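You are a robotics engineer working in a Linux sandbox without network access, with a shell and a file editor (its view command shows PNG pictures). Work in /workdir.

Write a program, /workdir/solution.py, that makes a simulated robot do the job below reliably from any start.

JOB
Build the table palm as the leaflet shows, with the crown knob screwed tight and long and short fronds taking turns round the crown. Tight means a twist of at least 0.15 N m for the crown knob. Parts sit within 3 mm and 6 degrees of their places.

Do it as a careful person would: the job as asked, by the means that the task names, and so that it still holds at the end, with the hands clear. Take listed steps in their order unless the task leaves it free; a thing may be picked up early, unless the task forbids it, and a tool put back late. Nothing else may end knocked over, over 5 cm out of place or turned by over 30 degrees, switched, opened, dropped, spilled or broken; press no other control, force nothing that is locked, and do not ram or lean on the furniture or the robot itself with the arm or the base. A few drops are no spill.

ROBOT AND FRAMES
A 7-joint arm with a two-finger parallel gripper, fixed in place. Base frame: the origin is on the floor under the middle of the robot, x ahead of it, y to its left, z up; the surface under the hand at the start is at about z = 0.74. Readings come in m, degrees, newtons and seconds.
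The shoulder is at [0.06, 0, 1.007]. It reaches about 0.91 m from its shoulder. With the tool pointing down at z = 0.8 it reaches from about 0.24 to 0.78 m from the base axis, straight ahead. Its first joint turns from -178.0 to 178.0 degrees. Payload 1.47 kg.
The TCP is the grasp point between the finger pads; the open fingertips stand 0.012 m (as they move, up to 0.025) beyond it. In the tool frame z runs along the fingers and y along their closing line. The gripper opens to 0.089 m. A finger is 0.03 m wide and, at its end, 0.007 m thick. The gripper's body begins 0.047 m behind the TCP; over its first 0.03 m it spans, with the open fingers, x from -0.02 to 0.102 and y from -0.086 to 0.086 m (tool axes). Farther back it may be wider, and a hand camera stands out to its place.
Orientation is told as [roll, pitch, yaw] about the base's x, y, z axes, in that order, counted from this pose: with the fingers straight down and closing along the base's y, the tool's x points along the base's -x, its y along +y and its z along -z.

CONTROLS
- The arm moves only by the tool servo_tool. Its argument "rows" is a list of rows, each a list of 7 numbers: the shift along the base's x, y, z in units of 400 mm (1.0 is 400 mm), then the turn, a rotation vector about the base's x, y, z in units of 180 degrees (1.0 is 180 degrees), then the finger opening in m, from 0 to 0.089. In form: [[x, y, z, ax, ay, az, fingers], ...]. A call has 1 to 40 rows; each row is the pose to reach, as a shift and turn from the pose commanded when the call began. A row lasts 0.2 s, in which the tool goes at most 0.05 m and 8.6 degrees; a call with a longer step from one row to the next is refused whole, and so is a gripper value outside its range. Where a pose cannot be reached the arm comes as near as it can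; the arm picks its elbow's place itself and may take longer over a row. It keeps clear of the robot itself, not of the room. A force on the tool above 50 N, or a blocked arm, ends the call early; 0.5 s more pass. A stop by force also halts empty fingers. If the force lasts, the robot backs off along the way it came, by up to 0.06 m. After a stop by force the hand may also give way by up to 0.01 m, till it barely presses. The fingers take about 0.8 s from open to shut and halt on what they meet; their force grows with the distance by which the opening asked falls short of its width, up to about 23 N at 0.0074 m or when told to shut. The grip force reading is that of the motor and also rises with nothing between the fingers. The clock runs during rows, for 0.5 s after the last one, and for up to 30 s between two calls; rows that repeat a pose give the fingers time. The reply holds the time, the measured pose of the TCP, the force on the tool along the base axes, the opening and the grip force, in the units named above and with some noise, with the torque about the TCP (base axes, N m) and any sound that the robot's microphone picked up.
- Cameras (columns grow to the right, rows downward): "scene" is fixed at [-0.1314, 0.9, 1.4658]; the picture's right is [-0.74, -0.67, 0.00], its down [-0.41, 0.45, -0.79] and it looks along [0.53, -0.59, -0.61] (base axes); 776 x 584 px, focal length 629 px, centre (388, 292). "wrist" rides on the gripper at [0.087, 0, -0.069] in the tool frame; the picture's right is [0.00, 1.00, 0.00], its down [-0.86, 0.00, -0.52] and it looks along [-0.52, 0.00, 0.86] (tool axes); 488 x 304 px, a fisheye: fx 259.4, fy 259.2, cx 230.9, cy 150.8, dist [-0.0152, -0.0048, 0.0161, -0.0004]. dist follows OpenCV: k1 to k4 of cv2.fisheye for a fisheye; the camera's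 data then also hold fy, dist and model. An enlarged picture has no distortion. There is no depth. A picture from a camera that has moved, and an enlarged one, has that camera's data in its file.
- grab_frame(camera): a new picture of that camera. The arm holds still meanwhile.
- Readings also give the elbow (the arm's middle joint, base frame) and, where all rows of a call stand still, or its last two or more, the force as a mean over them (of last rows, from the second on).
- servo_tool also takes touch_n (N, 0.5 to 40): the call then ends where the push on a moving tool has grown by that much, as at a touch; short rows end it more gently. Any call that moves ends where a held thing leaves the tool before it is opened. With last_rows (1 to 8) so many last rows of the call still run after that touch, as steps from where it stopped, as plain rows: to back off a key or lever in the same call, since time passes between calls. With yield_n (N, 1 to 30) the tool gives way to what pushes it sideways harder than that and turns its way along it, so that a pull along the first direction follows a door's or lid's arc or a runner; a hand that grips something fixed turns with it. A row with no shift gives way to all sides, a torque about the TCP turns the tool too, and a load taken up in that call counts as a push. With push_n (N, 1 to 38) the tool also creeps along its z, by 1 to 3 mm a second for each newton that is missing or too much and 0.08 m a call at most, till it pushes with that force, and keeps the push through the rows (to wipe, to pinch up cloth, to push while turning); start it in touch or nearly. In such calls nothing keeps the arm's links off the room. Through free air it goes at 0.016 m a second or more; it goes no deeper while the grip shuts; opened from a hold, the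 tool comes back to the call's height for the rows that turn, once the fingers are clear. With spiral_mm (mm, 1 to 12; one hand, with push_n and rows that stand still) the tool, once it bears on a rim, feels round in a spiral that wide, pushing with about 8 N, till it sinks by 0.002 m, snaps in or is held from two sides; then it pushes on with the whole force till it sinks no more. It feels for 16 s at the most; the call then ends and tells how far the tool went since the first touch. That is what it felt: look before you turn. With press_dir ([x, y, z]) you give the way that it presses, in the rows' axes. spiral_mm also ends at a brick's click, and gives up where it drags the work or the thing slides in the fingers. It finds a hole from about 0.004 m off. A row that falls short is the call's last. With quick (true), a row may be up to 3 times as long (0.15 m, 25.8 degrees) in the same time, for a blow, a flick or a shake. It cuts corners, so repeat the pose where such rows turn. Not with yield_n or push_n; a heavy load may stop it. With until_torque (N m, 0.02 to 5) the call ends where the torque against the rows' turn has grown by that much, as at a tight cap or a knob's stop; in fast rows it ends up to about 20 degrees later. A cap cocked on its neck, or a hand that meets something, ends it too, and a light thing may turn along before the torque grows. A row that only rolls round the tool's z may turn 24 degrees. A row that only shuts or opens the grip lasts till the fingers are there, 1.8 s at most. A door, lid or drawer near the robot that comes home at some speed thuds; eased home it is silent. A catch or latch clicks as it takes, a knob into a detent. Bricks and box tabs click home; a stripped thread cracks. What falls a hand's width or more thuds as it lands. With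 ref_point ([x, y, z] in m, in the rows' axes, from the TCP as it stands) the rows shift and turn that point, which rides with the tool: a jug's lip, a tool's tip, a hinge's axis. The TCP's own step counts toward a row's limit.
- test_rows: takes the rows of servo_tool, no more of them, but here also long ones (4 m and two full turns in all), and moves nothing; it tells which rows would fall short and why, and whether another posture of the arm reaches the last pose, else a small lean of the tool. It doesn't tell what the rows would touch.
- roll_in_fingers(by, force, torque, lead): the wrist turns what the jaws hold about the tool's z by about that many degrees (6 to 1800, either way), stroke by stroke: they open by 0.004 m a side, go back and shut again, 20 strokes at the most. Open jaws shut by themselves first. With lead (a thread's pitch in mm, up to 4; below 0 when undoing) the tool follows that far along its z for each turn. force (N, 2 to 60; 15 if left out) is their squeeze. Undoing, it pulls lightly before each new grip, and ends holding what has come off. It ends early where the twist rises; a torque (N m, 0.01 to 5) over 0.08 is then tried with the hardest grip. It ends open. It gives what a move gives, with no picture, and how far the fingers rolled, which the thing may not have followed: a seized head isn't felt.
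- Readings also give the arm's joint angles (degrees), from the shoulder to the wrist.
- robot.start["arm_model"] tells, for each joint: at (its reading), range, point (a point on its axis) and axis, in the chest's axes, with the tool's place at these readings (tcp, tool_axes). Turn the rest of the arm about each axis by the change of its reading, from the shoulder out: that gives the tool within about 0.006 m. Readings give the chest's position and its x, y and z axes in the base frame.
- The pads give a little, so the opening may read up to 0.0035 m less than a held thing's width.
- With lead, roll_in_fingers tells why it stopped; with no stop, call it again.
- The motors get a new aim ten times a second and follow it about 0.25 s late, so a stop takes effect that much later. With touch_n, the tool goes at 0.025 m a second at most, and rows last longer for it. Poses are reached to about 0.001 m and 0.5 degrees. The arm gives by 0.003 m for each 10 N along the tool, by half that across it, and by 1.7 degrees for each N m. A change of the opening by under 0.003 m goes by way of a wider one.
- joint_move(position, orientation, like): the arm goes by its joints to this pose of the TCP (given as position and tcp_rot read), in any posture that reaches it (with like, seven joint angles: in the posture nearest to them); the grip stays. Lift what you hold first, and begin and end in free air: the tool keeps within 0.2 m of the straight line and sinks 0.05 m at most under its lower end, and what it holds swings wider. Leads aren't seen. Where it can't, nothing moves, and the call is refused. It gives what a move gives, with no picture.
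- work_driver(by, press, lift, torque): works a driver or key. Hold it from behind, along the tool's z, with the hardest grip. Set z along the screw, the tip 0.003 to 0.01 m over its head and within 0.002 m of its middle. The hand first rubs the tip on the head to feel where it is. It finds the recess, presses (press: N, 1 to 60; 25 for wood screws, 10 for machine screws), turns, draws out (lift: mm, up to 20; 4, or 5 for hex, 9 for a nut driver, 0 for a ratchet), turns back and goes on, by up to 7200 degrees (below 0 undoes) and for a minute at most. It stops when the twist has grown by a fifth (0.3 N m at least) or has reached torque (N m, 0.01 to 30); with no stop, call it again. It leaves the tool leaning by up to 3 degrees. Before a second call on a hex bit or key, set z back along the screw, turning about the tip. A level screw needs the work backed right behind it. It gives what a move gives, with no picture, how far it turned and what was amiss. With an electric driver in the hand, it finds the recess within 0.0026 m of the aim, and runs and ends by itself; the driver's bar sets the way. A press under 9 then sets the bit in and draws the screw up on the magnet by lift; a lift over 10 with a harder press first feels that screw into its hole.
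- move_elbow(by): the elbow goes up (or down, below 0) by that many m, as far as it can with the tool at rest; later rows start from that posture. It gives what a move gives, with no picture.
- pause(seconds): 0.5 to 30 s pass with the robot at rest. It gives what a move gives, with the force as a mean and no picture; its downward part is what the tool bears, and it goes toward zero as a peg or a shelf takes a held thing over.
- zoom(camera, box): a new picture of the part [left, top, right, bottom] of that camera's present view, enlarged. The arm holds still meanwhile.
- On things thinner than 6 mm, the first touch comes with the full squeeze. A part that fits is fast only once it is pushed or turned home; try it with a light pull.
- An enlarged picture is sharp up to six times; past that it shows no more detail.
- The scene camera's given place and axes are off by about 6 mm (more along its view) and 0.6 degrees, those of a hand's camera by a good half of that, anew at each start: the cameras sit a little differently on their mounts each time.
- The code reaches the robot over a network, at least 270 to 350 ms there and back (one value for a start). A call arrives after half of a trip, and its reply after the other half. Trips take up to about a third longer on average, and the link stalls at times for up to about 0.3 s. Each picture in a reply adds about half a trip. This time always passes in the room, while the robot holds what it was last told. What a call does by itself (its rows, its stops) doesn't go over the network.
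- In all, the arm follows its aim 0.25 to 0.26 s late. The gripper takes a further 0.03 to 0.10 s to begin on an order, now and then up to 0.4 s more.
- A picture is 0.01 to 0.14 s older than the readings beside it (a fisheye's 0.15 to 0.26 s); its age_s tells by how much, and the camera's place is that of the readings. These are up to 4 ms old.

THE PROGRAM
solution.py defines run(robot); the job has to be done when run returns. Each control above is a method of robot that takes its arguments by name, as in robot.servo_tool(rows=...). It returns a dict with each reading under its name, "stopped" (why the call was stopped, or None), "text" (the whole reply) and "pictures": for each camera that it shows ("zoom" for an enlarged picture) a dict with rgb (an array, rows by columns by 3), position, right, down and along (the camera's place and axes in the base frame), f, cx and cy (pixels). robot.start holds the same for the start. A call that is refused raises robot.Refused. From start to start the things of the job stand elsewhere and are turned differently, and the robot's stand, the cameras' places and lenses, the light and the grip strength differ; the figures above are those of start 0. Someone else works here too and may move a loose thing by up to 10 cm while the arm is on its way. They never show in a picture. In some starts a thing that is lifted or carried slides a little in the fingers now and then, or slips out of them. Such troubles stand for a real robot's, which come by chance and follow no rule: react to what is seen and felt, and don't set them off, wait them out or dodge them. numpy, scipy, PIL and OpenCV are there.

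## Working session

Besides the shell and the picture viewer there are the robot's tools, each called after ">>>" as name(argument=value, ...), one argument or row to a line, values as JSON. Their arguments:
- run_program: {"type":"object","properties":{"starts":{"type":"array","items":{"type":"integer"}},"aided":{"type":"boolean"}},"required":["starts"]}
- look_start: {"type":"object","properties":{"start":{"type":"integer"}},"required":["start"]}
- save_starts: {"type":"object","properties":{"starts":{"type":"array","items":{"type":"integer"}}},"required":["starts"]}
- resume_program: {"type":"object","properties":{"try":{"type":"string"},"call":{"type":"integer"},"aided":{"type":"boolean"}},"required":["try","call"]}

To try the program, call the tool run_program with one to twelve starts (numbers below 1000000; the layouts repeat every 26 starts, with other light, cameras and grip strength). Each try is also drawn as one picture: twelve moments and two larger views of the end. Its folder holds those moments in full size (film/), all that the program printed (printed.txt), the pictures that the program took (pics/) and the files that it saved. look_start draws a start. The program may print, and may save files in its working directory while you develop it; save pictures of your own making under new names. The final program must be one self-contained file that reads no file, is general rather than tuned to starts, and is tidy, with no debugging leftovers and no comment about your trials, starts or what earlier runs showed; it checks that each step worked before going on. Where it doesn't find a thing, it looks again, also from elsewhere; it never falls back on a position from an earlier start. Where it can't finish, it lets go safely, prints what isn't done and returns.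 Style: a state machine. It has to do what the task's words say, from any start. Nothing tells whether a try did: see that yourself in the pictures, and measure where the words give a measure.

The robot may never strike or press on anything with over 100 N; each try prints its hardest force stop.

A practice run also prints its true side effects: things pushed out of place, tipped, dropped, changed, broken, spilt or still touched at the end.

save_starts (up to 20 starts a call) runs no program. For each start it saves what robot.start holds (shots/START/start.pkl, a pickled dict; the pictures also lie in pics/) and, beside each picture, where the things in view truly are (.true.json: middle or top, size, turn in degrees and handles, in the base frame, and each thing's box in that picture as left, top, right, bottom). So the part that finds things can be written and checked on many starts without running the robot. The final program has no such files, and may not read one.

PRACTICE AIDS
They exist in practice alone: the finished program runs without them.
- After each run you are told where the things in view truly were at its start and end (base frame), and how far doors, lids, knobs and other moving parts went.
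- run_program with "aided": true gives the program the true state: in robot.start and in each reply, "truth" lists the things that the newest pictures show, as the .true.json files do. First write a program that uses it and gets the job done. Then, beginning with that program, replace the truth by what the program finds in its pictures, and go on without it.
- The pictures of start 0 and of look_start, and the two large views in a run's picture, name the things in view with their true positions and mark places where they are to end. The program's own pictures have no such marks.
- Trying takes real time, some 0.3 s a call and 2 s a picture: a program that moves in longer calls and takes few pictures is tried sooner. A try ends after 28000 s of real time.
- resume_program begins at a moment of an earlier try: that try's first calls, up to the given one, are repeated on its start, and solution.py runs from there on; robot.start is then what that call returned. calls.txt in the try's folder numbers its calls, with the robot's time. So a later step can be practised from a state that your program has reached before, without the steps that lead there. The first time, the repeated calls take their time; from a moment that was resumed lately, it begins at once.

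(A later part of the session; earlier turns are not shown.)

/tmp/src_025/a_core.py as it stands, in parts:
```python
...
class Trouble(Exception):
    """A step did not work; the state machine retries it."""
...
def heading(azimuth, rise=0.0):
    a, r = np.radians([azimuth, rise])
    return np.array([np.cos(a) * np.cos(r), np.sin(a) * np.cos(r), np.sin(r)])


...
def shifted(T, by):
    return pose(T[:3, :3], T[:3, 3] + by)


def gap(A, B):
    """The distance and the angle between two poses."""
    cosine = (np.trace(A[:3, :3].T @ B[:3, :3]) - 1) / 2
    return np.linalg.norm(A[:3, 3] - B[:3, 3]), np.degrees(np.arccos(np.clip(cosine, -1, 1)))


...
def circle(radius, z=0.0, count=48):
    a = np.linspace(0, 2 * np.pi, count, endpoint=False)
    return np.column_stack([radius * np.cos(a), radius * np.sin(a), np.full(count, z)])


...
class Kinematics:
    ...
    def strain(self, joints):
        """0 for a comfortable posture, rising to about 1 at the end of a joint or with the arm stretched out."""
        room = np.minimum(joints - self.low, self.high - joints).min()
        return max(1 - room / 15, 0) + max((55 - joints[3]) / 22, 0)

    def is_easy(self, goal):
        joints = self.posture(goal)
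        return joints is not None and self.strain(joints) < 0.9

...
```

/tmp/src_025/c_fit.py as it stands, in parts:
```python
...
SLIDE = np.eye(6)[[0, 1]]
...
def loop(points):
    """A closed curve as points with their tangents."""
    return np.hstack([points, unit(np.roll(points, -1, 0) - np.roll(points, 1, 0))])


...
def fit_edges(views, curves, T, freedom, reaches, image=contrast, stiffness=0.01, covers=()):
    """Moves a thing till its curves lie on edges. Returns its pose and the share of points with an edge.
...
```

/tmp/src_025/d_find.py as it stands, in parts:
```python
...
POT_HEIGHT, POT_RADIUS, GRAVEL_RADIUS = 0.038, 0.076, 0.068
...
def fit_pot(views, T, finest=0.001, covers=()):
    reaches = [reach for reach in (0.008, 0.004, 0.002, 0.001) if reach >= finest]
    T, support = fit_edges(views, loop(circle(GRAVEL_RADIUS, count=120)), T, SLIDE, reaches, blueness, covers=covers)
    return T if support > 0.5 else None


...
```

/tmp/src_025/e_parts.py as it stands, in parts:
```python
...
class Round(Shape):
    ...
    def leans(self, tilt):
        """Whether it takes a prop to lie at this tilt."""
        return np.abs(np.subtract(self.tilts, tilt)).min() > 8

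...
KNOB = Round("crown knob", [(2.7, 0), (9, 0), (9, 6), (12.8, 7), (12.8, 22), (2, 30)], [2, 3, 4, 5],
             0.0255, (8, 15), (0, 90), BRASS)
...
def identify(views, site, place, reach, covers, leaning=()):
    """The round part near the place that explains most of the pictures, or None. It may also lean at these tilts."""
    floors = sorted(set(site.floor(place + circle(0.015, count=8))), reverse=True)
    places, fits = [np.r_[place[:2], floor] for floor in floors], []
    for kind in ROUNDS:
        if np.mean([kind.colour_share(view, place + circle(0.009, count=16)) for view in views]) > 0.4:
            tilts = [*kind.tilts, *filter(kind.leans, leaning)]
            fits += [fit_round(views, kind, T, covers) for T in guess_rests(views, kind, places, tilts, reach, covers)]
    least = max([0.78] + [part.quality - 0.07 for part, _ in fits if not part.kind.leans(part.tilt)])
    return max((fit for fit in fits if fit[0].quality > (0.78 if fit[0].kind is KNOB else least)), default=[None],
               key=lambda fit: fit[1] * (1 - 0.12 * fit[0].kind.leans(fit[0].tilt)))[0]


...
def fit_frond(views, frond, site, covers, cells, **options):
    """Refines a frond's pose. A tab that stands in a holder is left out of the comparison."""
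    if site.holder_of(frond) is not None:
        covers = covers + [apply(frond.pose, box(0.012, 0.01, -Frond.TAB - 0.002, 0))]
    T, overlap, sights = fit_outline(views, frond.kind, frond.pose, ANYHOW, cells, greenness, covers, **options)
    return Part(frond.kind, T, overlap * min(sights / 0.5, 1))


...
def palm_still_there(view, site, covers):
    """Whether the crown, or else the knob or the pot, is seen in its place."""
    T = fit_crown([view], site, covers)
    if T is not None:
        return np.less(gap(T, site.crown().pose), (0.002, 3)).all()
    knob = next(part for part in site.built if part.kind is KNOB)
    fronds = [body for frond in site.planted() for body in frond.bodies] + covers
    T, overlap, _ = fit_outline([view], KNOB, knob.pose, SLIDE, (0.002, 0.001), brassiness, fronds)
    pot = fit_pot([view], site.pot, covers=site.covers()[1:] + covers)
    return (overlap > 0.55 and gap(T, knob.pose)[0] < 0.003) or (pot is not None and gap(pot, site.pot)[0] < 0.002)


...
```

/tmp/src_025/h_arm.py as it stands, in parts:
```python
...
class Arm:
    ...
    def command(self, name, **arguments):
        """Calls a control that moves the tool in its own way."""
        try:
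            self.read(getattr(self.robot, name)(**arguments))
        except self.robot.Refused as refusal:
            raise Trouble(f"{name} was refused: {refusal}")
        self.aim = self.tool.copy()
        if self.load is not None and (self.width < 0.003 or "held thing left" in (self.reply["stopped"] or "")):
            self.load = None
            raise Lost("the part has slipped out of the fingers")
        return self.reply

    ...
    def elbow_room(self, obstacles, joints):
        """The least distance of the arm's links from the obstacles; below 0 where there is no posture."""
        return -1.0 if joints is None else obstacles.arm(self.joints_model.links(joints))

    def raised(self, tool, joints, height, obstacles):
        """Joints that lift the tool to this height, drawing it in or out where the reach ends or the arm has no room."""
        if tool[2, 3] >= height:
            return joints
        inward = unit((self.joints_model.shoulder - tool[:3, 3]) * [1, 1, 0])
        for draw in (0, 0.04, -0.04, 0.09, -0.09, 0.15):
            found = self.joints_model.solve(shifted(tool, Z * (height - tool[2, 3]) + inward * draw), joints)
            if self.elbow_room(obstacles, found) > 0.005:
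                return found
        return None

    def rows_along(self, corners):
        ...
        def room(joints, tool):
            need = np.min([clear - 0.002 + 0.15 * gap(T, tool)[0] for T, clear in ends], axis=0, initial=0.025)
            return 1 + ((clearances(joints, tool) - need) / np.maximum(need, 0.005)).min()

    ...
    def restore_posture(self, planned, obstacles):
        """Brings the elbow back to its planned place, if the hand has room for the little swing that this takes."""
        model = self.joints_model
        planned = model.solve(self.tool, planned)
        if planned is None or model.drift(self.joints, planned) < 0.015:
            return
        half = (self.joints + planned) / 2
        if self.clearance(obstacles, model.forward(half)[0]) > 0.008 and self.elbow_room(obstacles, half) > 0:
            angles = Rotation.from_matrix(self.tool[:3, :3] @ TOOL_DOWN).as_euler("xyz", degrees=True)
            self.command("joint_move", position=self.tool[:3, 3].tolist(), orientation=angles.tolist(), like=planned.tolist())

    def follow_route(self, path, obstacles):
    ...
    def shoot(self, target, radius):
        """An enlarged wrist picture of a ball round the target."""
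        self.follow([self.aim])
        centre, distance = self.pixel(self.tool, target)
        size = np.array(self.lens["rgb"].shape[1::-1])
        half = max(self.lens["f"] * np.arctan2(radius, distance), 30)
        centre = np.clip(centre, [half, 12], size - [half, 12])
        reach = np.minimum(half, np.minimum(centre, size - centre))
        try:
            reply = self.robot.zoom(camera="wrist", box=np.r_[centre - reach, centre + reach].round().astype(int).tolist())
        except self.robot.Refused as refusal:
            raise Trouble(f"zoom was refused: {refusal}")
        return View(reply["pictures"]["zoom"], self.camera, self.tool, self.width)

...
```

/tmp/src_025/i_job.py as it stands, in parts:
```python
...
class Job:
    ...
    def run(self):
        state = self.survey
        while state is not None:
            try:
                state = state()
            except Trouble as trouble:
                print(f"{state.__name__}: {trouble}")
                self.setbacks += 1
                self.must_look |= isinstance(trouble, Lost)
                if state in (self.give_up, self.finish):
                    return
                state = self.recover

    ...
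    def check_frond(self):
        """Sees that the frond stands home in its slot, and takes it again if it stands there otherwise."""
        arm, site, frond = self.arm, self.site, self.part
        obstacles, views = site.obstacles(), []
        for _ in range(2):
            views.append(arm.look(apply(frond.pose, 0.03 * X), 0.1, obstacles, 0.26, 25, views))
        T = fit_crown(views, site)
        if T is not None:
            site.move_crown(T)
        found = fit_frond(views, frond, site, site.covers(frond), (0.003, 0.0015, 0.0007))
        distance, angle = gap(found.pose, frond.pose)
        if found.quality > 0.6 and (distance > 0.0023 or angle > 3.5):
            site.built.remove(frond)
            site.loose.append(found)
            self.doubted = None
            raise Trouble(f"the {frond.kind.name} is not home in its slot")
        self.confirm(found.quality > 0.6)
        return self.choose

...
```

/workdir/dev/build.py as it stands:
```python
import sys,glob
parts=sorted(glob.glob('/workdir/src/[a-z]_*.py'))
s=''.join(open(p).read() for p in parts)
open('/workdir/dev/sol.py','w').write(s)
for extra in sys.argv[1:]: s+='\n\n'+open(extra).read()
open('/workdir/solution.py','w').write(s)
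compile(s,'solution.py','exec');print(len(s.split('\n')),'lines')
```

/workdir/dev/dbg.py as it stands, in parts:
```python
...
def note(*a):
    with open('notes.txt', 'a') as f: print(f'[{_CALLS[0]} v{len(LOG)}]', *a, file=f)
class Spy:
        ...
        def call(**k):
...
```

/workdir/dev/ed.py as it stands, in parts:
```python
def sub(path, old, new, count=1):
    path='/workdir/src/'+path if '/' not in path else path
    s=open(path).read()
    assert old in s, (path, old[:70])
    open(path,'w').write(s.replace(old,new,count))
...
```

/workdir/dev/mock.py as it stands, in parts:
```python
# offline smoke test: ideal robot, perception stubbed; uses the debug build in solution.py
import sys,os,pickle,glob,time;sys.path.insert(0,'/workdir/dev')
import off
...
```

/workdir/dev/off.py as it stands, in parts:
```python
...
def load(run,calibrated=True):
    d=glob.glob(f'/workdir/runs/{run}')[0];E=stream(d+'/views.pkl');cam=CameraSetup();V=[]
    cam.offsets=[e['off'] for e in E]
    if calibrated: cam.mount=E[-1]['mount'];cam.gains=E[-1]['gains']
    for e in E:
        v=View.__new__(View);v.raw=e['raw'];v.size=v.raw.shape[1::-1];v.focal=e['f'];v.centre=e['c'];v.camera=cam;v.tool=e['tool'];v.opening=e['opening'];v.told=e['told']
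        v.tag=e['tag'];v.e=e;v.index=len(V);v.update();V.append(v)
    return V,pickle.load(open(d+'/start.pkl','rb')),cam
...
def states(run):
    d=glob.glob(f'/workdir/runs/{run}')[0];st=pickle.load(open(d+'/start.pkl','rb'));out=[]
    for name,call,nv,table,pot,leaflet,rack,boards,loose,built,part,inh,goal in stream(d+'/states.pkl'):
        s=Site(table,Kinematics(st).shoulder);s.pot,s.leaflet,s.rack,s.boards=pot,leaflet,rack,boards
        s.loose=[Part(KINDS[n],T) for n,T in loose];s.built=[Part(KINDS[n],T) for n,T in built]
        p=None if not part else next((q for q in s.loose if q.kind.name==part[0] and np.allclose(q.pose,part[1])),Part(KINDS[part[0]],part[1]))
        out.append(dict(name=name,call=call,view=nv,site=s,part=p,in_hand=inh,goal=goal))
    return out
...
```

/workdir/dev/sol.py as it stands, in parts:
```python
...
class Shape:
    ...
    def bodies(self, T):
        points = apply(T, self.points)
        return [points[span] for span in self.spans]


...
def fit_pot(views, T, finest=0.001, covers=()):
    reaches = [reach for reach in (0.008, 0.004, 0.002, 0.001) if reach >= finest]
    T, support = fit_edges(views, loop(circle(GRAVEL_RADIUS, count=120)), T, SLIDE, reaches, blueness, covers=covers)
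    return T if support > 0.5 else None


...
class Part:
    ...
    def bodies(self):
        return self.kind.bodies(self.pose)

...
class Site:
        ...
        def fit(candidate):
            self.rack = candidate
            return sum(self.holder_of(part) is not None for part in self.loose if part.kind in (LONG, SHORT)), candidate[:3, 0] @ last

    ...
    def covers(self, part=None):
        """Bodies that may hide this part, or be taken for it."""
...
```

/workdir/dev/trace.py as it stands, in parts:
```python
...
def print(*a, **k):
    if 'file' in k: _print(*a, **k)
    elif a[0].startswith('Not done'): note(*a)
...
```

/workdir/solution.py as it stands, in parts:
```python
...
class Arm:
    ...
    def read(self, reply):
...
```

View /tmp/a.png

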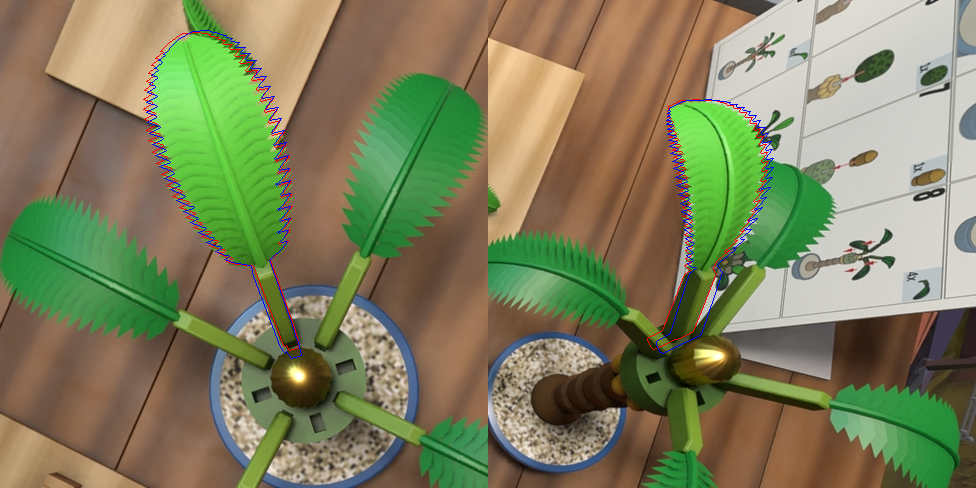

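```bash
cd /workdir; export OMP_NUM_THREADS=1; cat > /tmp/e1.py <<'E'
import sys;sys.path.insert(0,'/workdir/dev')
from ed import *
sub('src/h_arm.py','''            self.command("joint_move", position=self.tool[:3, 3].tolist(), orientation=angles.tolist(), like=planned.tolist())
''','''            with contextlib.suppress(Refusal):
                self.command("joint_move", position=self.tool[:3, 3].tolist(), orientation=angles.tolist(), like=planned.tolist())
''')
sub('src/h_arm.py','''raise Trouble(f"{name} was refused: {refusal}")''','''raise Refusal(f"{name} was refused: {refusal}")''')
sub('src/h_arm.py','''raise Trouble(f"zoom was refused: {refusal}")''','''raise Refusal(f"zoom was refused: {refusal}")''')
sub('src/h_arm.py','''        """Joints that lift the tool to this height, drawing it in or out where the reach ends or the arm has no room."""
''','''        """Joints that lift the tool to this height, drawing it in or out where the reach ends or the arm has no room.

        The hand rather rolls a little than bring the last joint nearer to its end.
        """
''')
sub('src/h_arm.py','''            if self.elbow_room(obstacles, found) > 0.005:
                return found
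''','''            if self.elbow_room(obstacles, found) > 0.005:
                roll = max(abs(joints[6]), self.joints_model.high[6] - 18)
                return np.r_[found[:6], np.clip(found[6], -roll, roll)]
''')
sub('src/a_core.py','self.strain(joints) < 0.9','self.strain(joints) < 0.6')
sub('src/d_find.py','''    reaches = [reach for reach in (0.008, 0.004, 0.002, 0.001) if reach >= finest]
    T, support = fit_edges(views, loop(circle(GRAVEL_RADIUS, count=120)), T, SLIDE, reaches, blueness, covers=covers)
    return T if support > 0.5 else None
''','''    """The pot's pose from the edge of the gravel, or None. It is sought from round the given pose if it is not right there."""
    reaches = [reach for reach in (0.008, 0.004, 0.002, 0.001) if reach >= finest]
    edge, fits = loop(circle(GRAVEL_RADIUS, count=120)), []
    for shift in [0 * Z, *circle(0.007, count=6)]:
        fits.append(fit_edges(views, edge, shifted(T, shift), SLIDE, reaches, blueness, covers=covers))
        if fits[-1][1] > 0.7:
            break
    T, support = max(fits, key=lambda fit: fit[1])
    return T if support > 0.5 else None
''')
sub('src/e_parts.py','gap(T, knob.pose)[0] < 0.003) or','gap(T, knob.pose)[0] < 0.006) or')
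sub('src/e_parts.py','(0.78 if fit[0].kind is KNOB else least)','(0.62 if fit[0].kind is KNOB else least)')
sub('src/e_parts.py','''    least = max([0.78] + [part.quality - 0.07 for part, _ in fits if not part.kind.leans(part.tilt)])''','''    least = max([0.78] + [part.quality - 0.07 for part, _ in fits if not part.kind.leans(part.tilt)])''')
sub('src/i_job.py','''        found = fit_frond(views, frond, site, site.covers(frond), (0.003, 0.0015, 0.0007))
''','''        found = max(fit_frond(views, frond, site, site.covers(frond), (0.003, 0.0015, 0.0007)),
                    fit_frond(views, frond, site, site.covers(frond), (0.0015, 0.0007), stiffness=0.5), key=lambda fit: fit.quality)
''')
E
python /tmp/e1.py; sed -n 1,50p src/a_core.py; cat dev/trace.py | cut -c1-200; sed -n '/^def fit_edges/,/^class\|^def fit_outline/p' src/c_fit.py | head -60
```

```text
"""Builds the table palm: trunk, coconut ring, crown, knob, then the long and the short fronds.

Lengths are in metres and angles in degrees. A pose is a 4 x 4 matrix in the base frame.
"""
import copy
import functools
import itertools

import cv2
import numpy as np
from scipy.optimize import least_squares
from scipy.spatial import ConvexHull, cKDTree
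from scipy.spatial.transform import Rotation


class Trouble(Exception):
    """A step did not work; the state machine retries it."""


class Lost(Trouble):
    """Something is not where it was; the state machine looks over the whole table again."""


# ---------------------------------------------------------------- poses

X, Y, Z = np.eye(3)
TOOL_DOWN = np.diag([-1.0, 1.0, -1.0])


def unit(v):
    v = np.asarray(v, float)
    return v / np.maximum(np.linalg.norm(v, axis=-1, keepdims=True), 1e-12)


def heading(azimuth, rise=0.0):
    a, r = np.radians([azimuth, rise])
    return np.array([np.cos(a) * np.cos(r), np.sin(a) * np.cos(r), np.sin(r)])


def azimuth_of(v):
    return np.degrees(np.arctan2(v[1], v[0]))


def wrap(angle):
    return (angle + 180.0) % 360.0 - 180.0


def angle_between(a, b):
    return np.degrees(np.arccos(np.clip(unit(a) @ unit(b), -1, 1)))

# ---- tracing of the job (development only)
def _short(T):
    return f"{(T[:3,3]*1000).round(1)} yaw{azimuth_of(T[:3,0]):.0f} tilt{angle_between(T[:3,2],Z):.1f}"
def _truth_near(name, p):
    T = [t for t in (_TRUTH[0] or []) if name.split()[-1] in t['name']]
    if not T: return ''
    t = min(T, key=lambda t: np.linalg.norm(p - t['centre']))
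    return f" | truth d{((p - t['centre'])*1000).round(1)} yaw{t['yaw']:.0f} tilt{t['tilt']}"
def _wrap_state(name):
    f = getattr(Job, name)
    def g(self):
        TAG[0] = name; t = _time.process_time()
        note('>>', name, self.part.kind.name if self.part else '', 't', self.arm.reply['time'])
        if name == 'pick':
            h = self.plan.hold; tool = self.part.pose @ h.grasp
            note('   plan', self.deliver.__name__, f'cost {self.plan.cost:.1f} tilt {angle_between(tool[:3,2],-Z):.0f}/{angle_between((self.plan.goal@h.grasp)[:3,2],-Z):.0f} tip', (apply(h.grasp, fing
        _pk.dump((name, _CALLS[0], len(LOG), self.site.table, self.site.pot, self.site.leaflet, self.site.rack, self.site.boards, [(p.kind.name, p.pose) for p in self.site.loose], [(p.kind.name, p.pos
                  self.part and (self.part.kind.name, self.part.pose), self.in_hand, self.plan and self.plan.goal), open('states.pkl', 'ab'))
        try: r = f(self)
        except Trouble as e:
            note('!!', name, type(e).__name__, e); raise
        if name == 'map_table':
            note('   map', sorted((p.kind.name.split()[0][:4] + p.kind.name.split()[-1][:2], round(float(p.quality), 2)) for p in self.site.loose), 'cpu', round(_time.process_time() - t))
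        if name == 'measure_crown': note('   crown', _short(self.site.crown().pose), _truth_near('slotted', self.site.crown().middle))
        if name == 'pick': note('   width', self.arm.width)
        return r
    g.__name__ = name
    setattr(Job, name, g)
for _n in [n for n, f in vars(Job).items() if callable(f) and getattr(f, '__code__', None) and f.__code__.co_argcount == 1 and n not in ('run', '__init__', 'update_views', 'load_bodies', 'check_load',
_refit, _inhand, _fit_pot, _fit_frond = refit, fit_in_hand, fit_pot, fit_frond
def refit(views, part, site):
    r = _refit(views, part, site)
    note('   refit', None if r is None else f'q{r.quality:.2f} moved {gap(r.pose, part.pose)[0]*1000:.1f} ' + _short(r.pose) + _truth_near(r.kind.name, r.middle)); return r
def fit_in_hand(view, part, site):
    T = _inhand(view, part, site); a = inverse(view.tool)
    note('   inhand', 'prior', _truth_near(part.kind.name, part.middle), 'KEPT' if T is part.pose else '', (((a @ T)[:3,3] - (a @ part.pose)[:3,3])*1000).round(1), rotvec_of((a @ T)[:3,:3] @ (a @ part
def fit_pot(views, T, *a, **k):
    r = _fit_pot(views, T, *a, **k)
    if TAG[0] not in ('calibrate',): note('   pot', None if r is None else ((r[:3,3] - T[:3,3])*1000).round(1))
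    return r
def fit_frond(views, frond, site, covers, cells, **o):
    r = _fit_frond(views, frond, site, covers, cells, **o)
    if TAG[0] == 'check_frond':
        d = inverse(frond.pose) @ r.pose
        note('   planted', f'q{r.quality:.2f}', (d[:3,3]*1000).round(1), rotvec_of(d[:3,:3]).round(1), _truth_near(r.kind.name, apply(_JOB[0].plan.goal, r.kind.middle)))
    return r
_fit_crown, _on_trunk, _psthere, _fit_outline = fit_crown, on_trunk, palm_still_there, fit_outline
def fit_crown(views, site, covers=()):
    r = _fit_crown(views, site, covers); c = site.crown()
    note('   crownfit', None if r is None else (((r[:3,3]-c.pose[:3,3])*1000).round(1), round(wrap(azimuth_of(r[:3,0])-azimuth_of(c.pose[:3,0])),1), _truth_near('slotted', apply(r, c.kind.middle)), 'm
def on_trunk(view, part):
    r = _on_trunk(view, part); note('   on_trunk', r, round(angle_between(view.eye-part.middle, Z)), _truth_near(part.kind.name, part.middle)); return r
def fit_outline(views, shape, T, *a, **k):
    r = _fit_outline(views, shape, T, *a, **k)
    if shape is KNOB and TAG[0] in ('tighten', 'plant', 'check_knob'): note('   knobfit', ((r[0][:3,3]-T[:3,3])*1000).round(1), round(r[1],2), round(r[2],2), _truth_near('knob', apply(r[0], KNOB.middl
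    return r
_press = Job.press_down
def _logged_press(self, tool, touch):
    r = _press(self, tool, touch); T = self.arm.tool @ self.in_hand
    note('   press', touch, 'part at', (T[:3,3]*1000).round(1), 'off', ((self.arm.tool[:3,3]-tool[:3,3])*1000).round(1), 'F', self.arm.force); return r
Job.press_down = _logged_press
_print = print
def print(*a, **k):
    if 'file' in k: _print(*a, **k)
    elif a[0].startswith('Not done'): note(*a)
_travel = Arm.travel
def _t(self, goal, obstacles):
    r = _travel(self, goal, obstacles)
    if not r: note('   no travel', goal[:3,3], round(self.elbow_room(obstacles, self.joints_model.posture(goal)), 3))
    return r
Arm.travel = _t
_fit_holder, _weight, _ease = fit_holder, Arm.weight, Arm.ease_grip
def fit_holder(views, holder, site):
    r = _fit_holder(views, holder, site); note('   holder', None if r is None else ((r[:3,3]-holder[:3,3])*1000).round(1)); return r
def _w(self):
    r = _weight(self); note('   weight', round(r, 2)); return r
def _e(self):
    w = self.width; _ease(self); note('   ease', w, self.width, self.reply['grasp_force'], self.force)
Arm.weight, Arm.ease_grip = _w, _e
Job.PATIENCE = 8
_JOB = [None]
def run(robot):
    _JOB[0] = Job(Spy(robot)); _JOB[0].run(); note('END', len(_JOB[0].site.built), _JOB[0].arm.reply['time'], 'cpu', round(_time.process_time()))
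def fit_edges(views, curves, T, freedom, reaches, image=contrast, stiffness=0.01, covers=()):
    """Moves a thing till its curves lie on edges. Returns its pose and the share of points with an edge.

    The curves may be a function of view and pose. reaches tells, round by round, how far to each side an edge is sought;
    covers are bodies in the way.
    """
    curves_in = curves if callable(curves) else lambda *_, fixed=curves: fixed
    start, change, about = T, np.zeros(len(freedom)), curves_in(views[0], T)[:, :3].mean(0)
    masks = [open_to(view, covers, 2) for view in views]
    support = 0.0
    for reach in reaches:
        matches, in_sight = [], 0
        for view, mask in zip(views, masks):
            curves = curves_in(view, T)
            pixels, normals = across(view, curves, T)
            scale = view.focal / np.linalg.norm(T[:3, 3] - view.eye)
            half = max(reach * scale, 2.0)
            offsets = np.linspace(-half, half, 2 * int(half * 1.5) + 1)
            spots = pixels[:, None] + offsets[:, None] * normals[:, None]
            step = normals[:, None] * max(0.8, 0.00015 * scale)
            rise = view.sample(image(view), spots + step) - view.sample(image(view), spots - step)
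            strength = np.linalg.norm(rise.reshape(*spots.shape[:2], -1), axis=2)
            peak = (strength * np.exp(-0.5 * (offsets / half) ** 2))[:, 1:-1].argmax(1) + 1
            a, b, c = (strength[np.arange(len(peak)), peak + k] for k in (-1, 0, 1))
            fine = np.clip((a - c) / np.minimum(2 * (a + c - 2 * b), -1e-6), -1, 1)
            seen = view.sample(mask, spots).min(1) > 0.99
            good = seen & (b > 0.035) & (b >= np.maximum(a, c))
            found = pixels + (offsets[peak] + fine * (offsets[1] - offsets[0]))[:, None] * normals
            matches.append((view, curves[good, :3], found[good], normals[good] * 1000 / scale, np.minimum(b[good] / 0.15, 1)))
            in_sight += seen.sum()
        if sum(len(match[1]) for match in matches) < 12:
            return T, 0.0

        def misses(x):
            moved = nudged(start, x @ freedom, about)
            return np.concatenate([((view.project(apply(moved, points)) - found) * normals).sum(1)
                                   for view, points, found, normals, _ in matches])

        trust = np.concatenate([match[4] for match in matches])
        for _ in range(4):
            miss = misses(change)
            J = np.column_stack([(misses(change + 0.01 * e) - miss) / 0.01 for e in np.eye(len(freedom))])
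            weight = trust / (1 + (miss / (250 * reach)) ** 2)
            change = change - np.linalg.solve(J.T @ (J * weight[:, None]) + stiffness * np.eye(len(freedom)),
                                              J.T @ (weight * miss) + stiffness * change)
        T = nudged(start, change @ freedom, about)
        support = (np.abs(misses(change)) < 500 * reach).sum() / max(in_sight, 0.3 * len(curves))
    return T, support


class Shape:
```

```bash
cd /workdir; export OMP_NUM_THREADS=1; cat > /tmp/e2.py <<'E'
import sys;sys.path.insert(0,'/workdir/dev')
from ed import *
sub('src/a_core.py','import copy\n','import contextlib\nimport copy\n')
sub('src/a_core.py','''class Lost(Trouble):''','''class Refusal(Trouble):
    """The robot has refused a call."""


class Lost(Trouble):''')
E
python /tmp/e2.py; python dev/build.py; cat > /tmp/pp.py <<'E'
import sys;sys.path.insert(0,'/workdir/dev')
from off import *
import os
rng=np.random.default_rng(0)
edge=loop(circle(GRAVEL_RADIUS,count=120))
for d in sorted(glob.glob('/workdir/runs/025_*')):
    r=os.path.basename(d);V,st,cam=load(r);S=states(r);right=[];wrong=[];near=[]
    for s in S:
        if s['name'] in('thread','screw','check_trunk'):
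            site=s['site'];v=V[s['view']];cov=site.covers()[1:]
            if s['name']!='check_trunk': cov=cov+s['part'].kind.bodies(v.tool@s['in_hand'])
            T,sup=fit_edges([v],edge,site.pot,SLIDE,(0.008,0.004,0.002,0.001),blueness,covers=cov);right.append(sup)
            for k in range(3):
                sh=heading(rng.uniform(0,360))*rng.uniform(0.02,0.1)
                wrong.append(max(fit_edges([v],edge,shifted(T,sh+o),SLIDE,(0.008,0.004,0.002,0.001),blueness,covers=cov)[1] for o in [0*Z,*circle(0.007,count=6)]))
            sh=heading(rng.uniform(0,360))*rng.uniform(0.004,0.012);f=fit_pot([v],shifted(T,sh),covers=cov)
            near.append(-1 if f is None else round(gap(f,T)[0]*1000,1))
    print(r,'right',np.percentile(right,[0,25,50]).round(2),'wrong',np.percentile(wrong,[50,90,100]).round(2),'near',sorted(map(float,near))[:2],sorted(map(float,near))[-3:],flush=True)
E
python /tmp/pp.py
```

```text
2589 lines
025_start130 right [0.69 0.76 0.85] wrong [0.   0.17 0.21] near [-1.0, 0.0] [0.0, 0.0, 0.0]
025_start131 right [0.85 0.95 0.97] wrong [0.   0.17 0.25] near [-1.0, 0.0] [0.0, 0.0, 0.0]
025_start132 right [0.85 0.92 0.98] wrong [0.   0.15 0.25] near [-1.0, 0.0] [0.0, 0.0, 0.0]
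025_start133 right [0.77 0.81 0.92] wrong [0.12 0.2  0.24] near [0.0, 0.0] [0.0, 0.0, 0.0]
025_start135 right [0.64 0.74 0.82] wrong [0.07 0.17 0.2 ] near [0.0, 0.0] [0.0, 0.0, 0.0]
025_start137 right [0.7  0.74 0.75] wrong [0.1  0.15 0.19] near [-1.0, -1.0] [0.0, 0.0, 0.1]
025_start138 right [0.73 0.9  0.91] wrong [0.   0.15 0.24] near [-1.0, -1.0] [0.0, 0.0, 0.0]
025_start139 right [0.9  0.96 0.98] wrong [0.   0.19 0.26] near [0.0, 0.0] [0.0, 0.0, 0.0]
025_start140 right [0.63 0.77 0.82] wrong [0.   0.15 0.18] near [-1.0, -1.0] [0.0, 0.0, 0.0]
025_start141 right [0.78 0.92 0.95] wrong [0.11 0.18 0.29] near [0.0, 0.0] [0.0, 0.0, 0.0]
```

```bash
cd /workdir; export OMP_NUM_THREADS=1; python dev/build.py dev/dbg.py dev/trace.py; (timeout 500 python dev/mock.py 025_start130 > /tmp/m1.txt 2>&1 &  timeout 500 python dev/mock.py 025_start140 > /tmp/m2.txt 2>&1; wait); tail -n 8 /tmp/m1.txt /tmp/m2.txt | cut -c1-200
```

```text
2713 lines
==> /tmp/m1.txt <==
    state = state()
  File "solution.py", line 2648, in g
    try: r = f(self)
             ~^^^^^^
  File "solution.py", line 2493, in check_frond
    fit_frond(views, frond, site, site.covers(frond), (0.0015, 0.0007), stiffness=0.5), key=lambda fit: fit.quality)
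    ~~~~~~~~~^^^^^^^^^^^^^^^^^^^^^^^^^^^^^^^^^^^^^^^^^^^^^^^^^^^^^^^^^^^^^^^^^^^^^^^^^
TypeError: play.<locals>.<lambda>() got an unexpected keyword argument 'stiffness'

==> /tmp/m2.txt <==
    state = state()
  File "solution.py", line 2648, in g
    try: r = f(self)
             ~^^^^^^
  File "solution.py", line 2493, in check_frond
    fit_frond(views, frond, site, site.covers(frond), (0.0015, 0.0007), stiffness=0.5), key=lambda fit: fit.quality)
    ~~~~~~~~~^^^^^^^^^^^^^^^^^^^^^^^^^^^^^^^^^^^^^^^^^^^^^^^^^^^^^^^^^^^^^^^^^^^^^^^^^
TypeError: play.<locals>.<lambda>() got an unexpected keyword argument 'stiffness'
```

```bash
cd /workdir; export OMP_NUM_THREADS=1; grep -n "fit_frond" dev/mock.py | cut -c1-250; cat > /tmp/e3.py <<'E'
import sys;sys.path.insert(0,'/workdir/dev')
from ed import *
sub('src/i_job.py','''            except Trouble as trouble:
                print(''','''            except (Trouble, ValueError, LookupError, cv2.error) as trouble:
                print(''')
sub('dev/trace.py','''            note('!!', name, type(e).__name__, e); raise
''','''            note('!!', name, type(e).__name__, e); raise
        except Exception as e:
            import traceback; note('!! CRASH', name, traceback.format_exc()); raise
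''')
E
python /tmp/e3.py
```

```text
55:        guess_crown=lambda v,w,s:s.crown().pose,fit_crown=lambda v,s,*a:s.crown().pose,palm_still_there=lambda *a:True,fit_frond=lambda v,f,*a:Part(f.kind,f.pose,.95),fit_outline=lambda v,s,T,*a:(T,.9,1),fit_holder=lambda v,h,s:h)
```

```bash
cd /workdir; export OMP_NUM_THREADS=1; sed -i 's/fit_frond=lambda v,f,\*a:/fit_frond=lambda v,f,*a,**k:/' dev/mock.py; python dev/build.py dev/dbg.py dev/trace.py; (timeout 500 python dev/mock.py 025_start130 > /tmp/m1.txt 2>&1 &  timeout 500 python dev/mock.py 025_start140 > /tmp/m2.txt 2>&1; wait); tail -n 8 /tmp/m1.txt /tmp/m2.txt | cut -c1-200
```

```text
2715 lines
==> /tmp/m1.txt <==
025_start130 [860 v139] END 16 1345  cpu 133 jm 111 ['set_down', 'turn_over', 'park', 'park', 'park'] [337 v64] !! links inspect -0.008 [-21. -46.  13. 155.   2.  74.  60.]; [339 v64] !! links inspect

==> /tmp/m2.txt <==
025_start140 [681 v118] END 16 1043  cpu 112 jm 71 ['park', 'turn_over'] 
```

```bash
cd /workdir; export OMP_NUM_THREADS=1; pgrep -af "python" | head; python dev/build.py dev/dbg.py dev/trace.py; python -c "import ast;ast.parse(open('solution.py').read());print('ok')"; rm -rf /tmp/src_026; cp -r src /tmp/src_026; ls runs | tail -3; df -h /workdir | tail -1
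```

```text
2715 lines
ok
025_start140
025_start141
mock113
/dev/vda        252G   11G   71G  14% /
```

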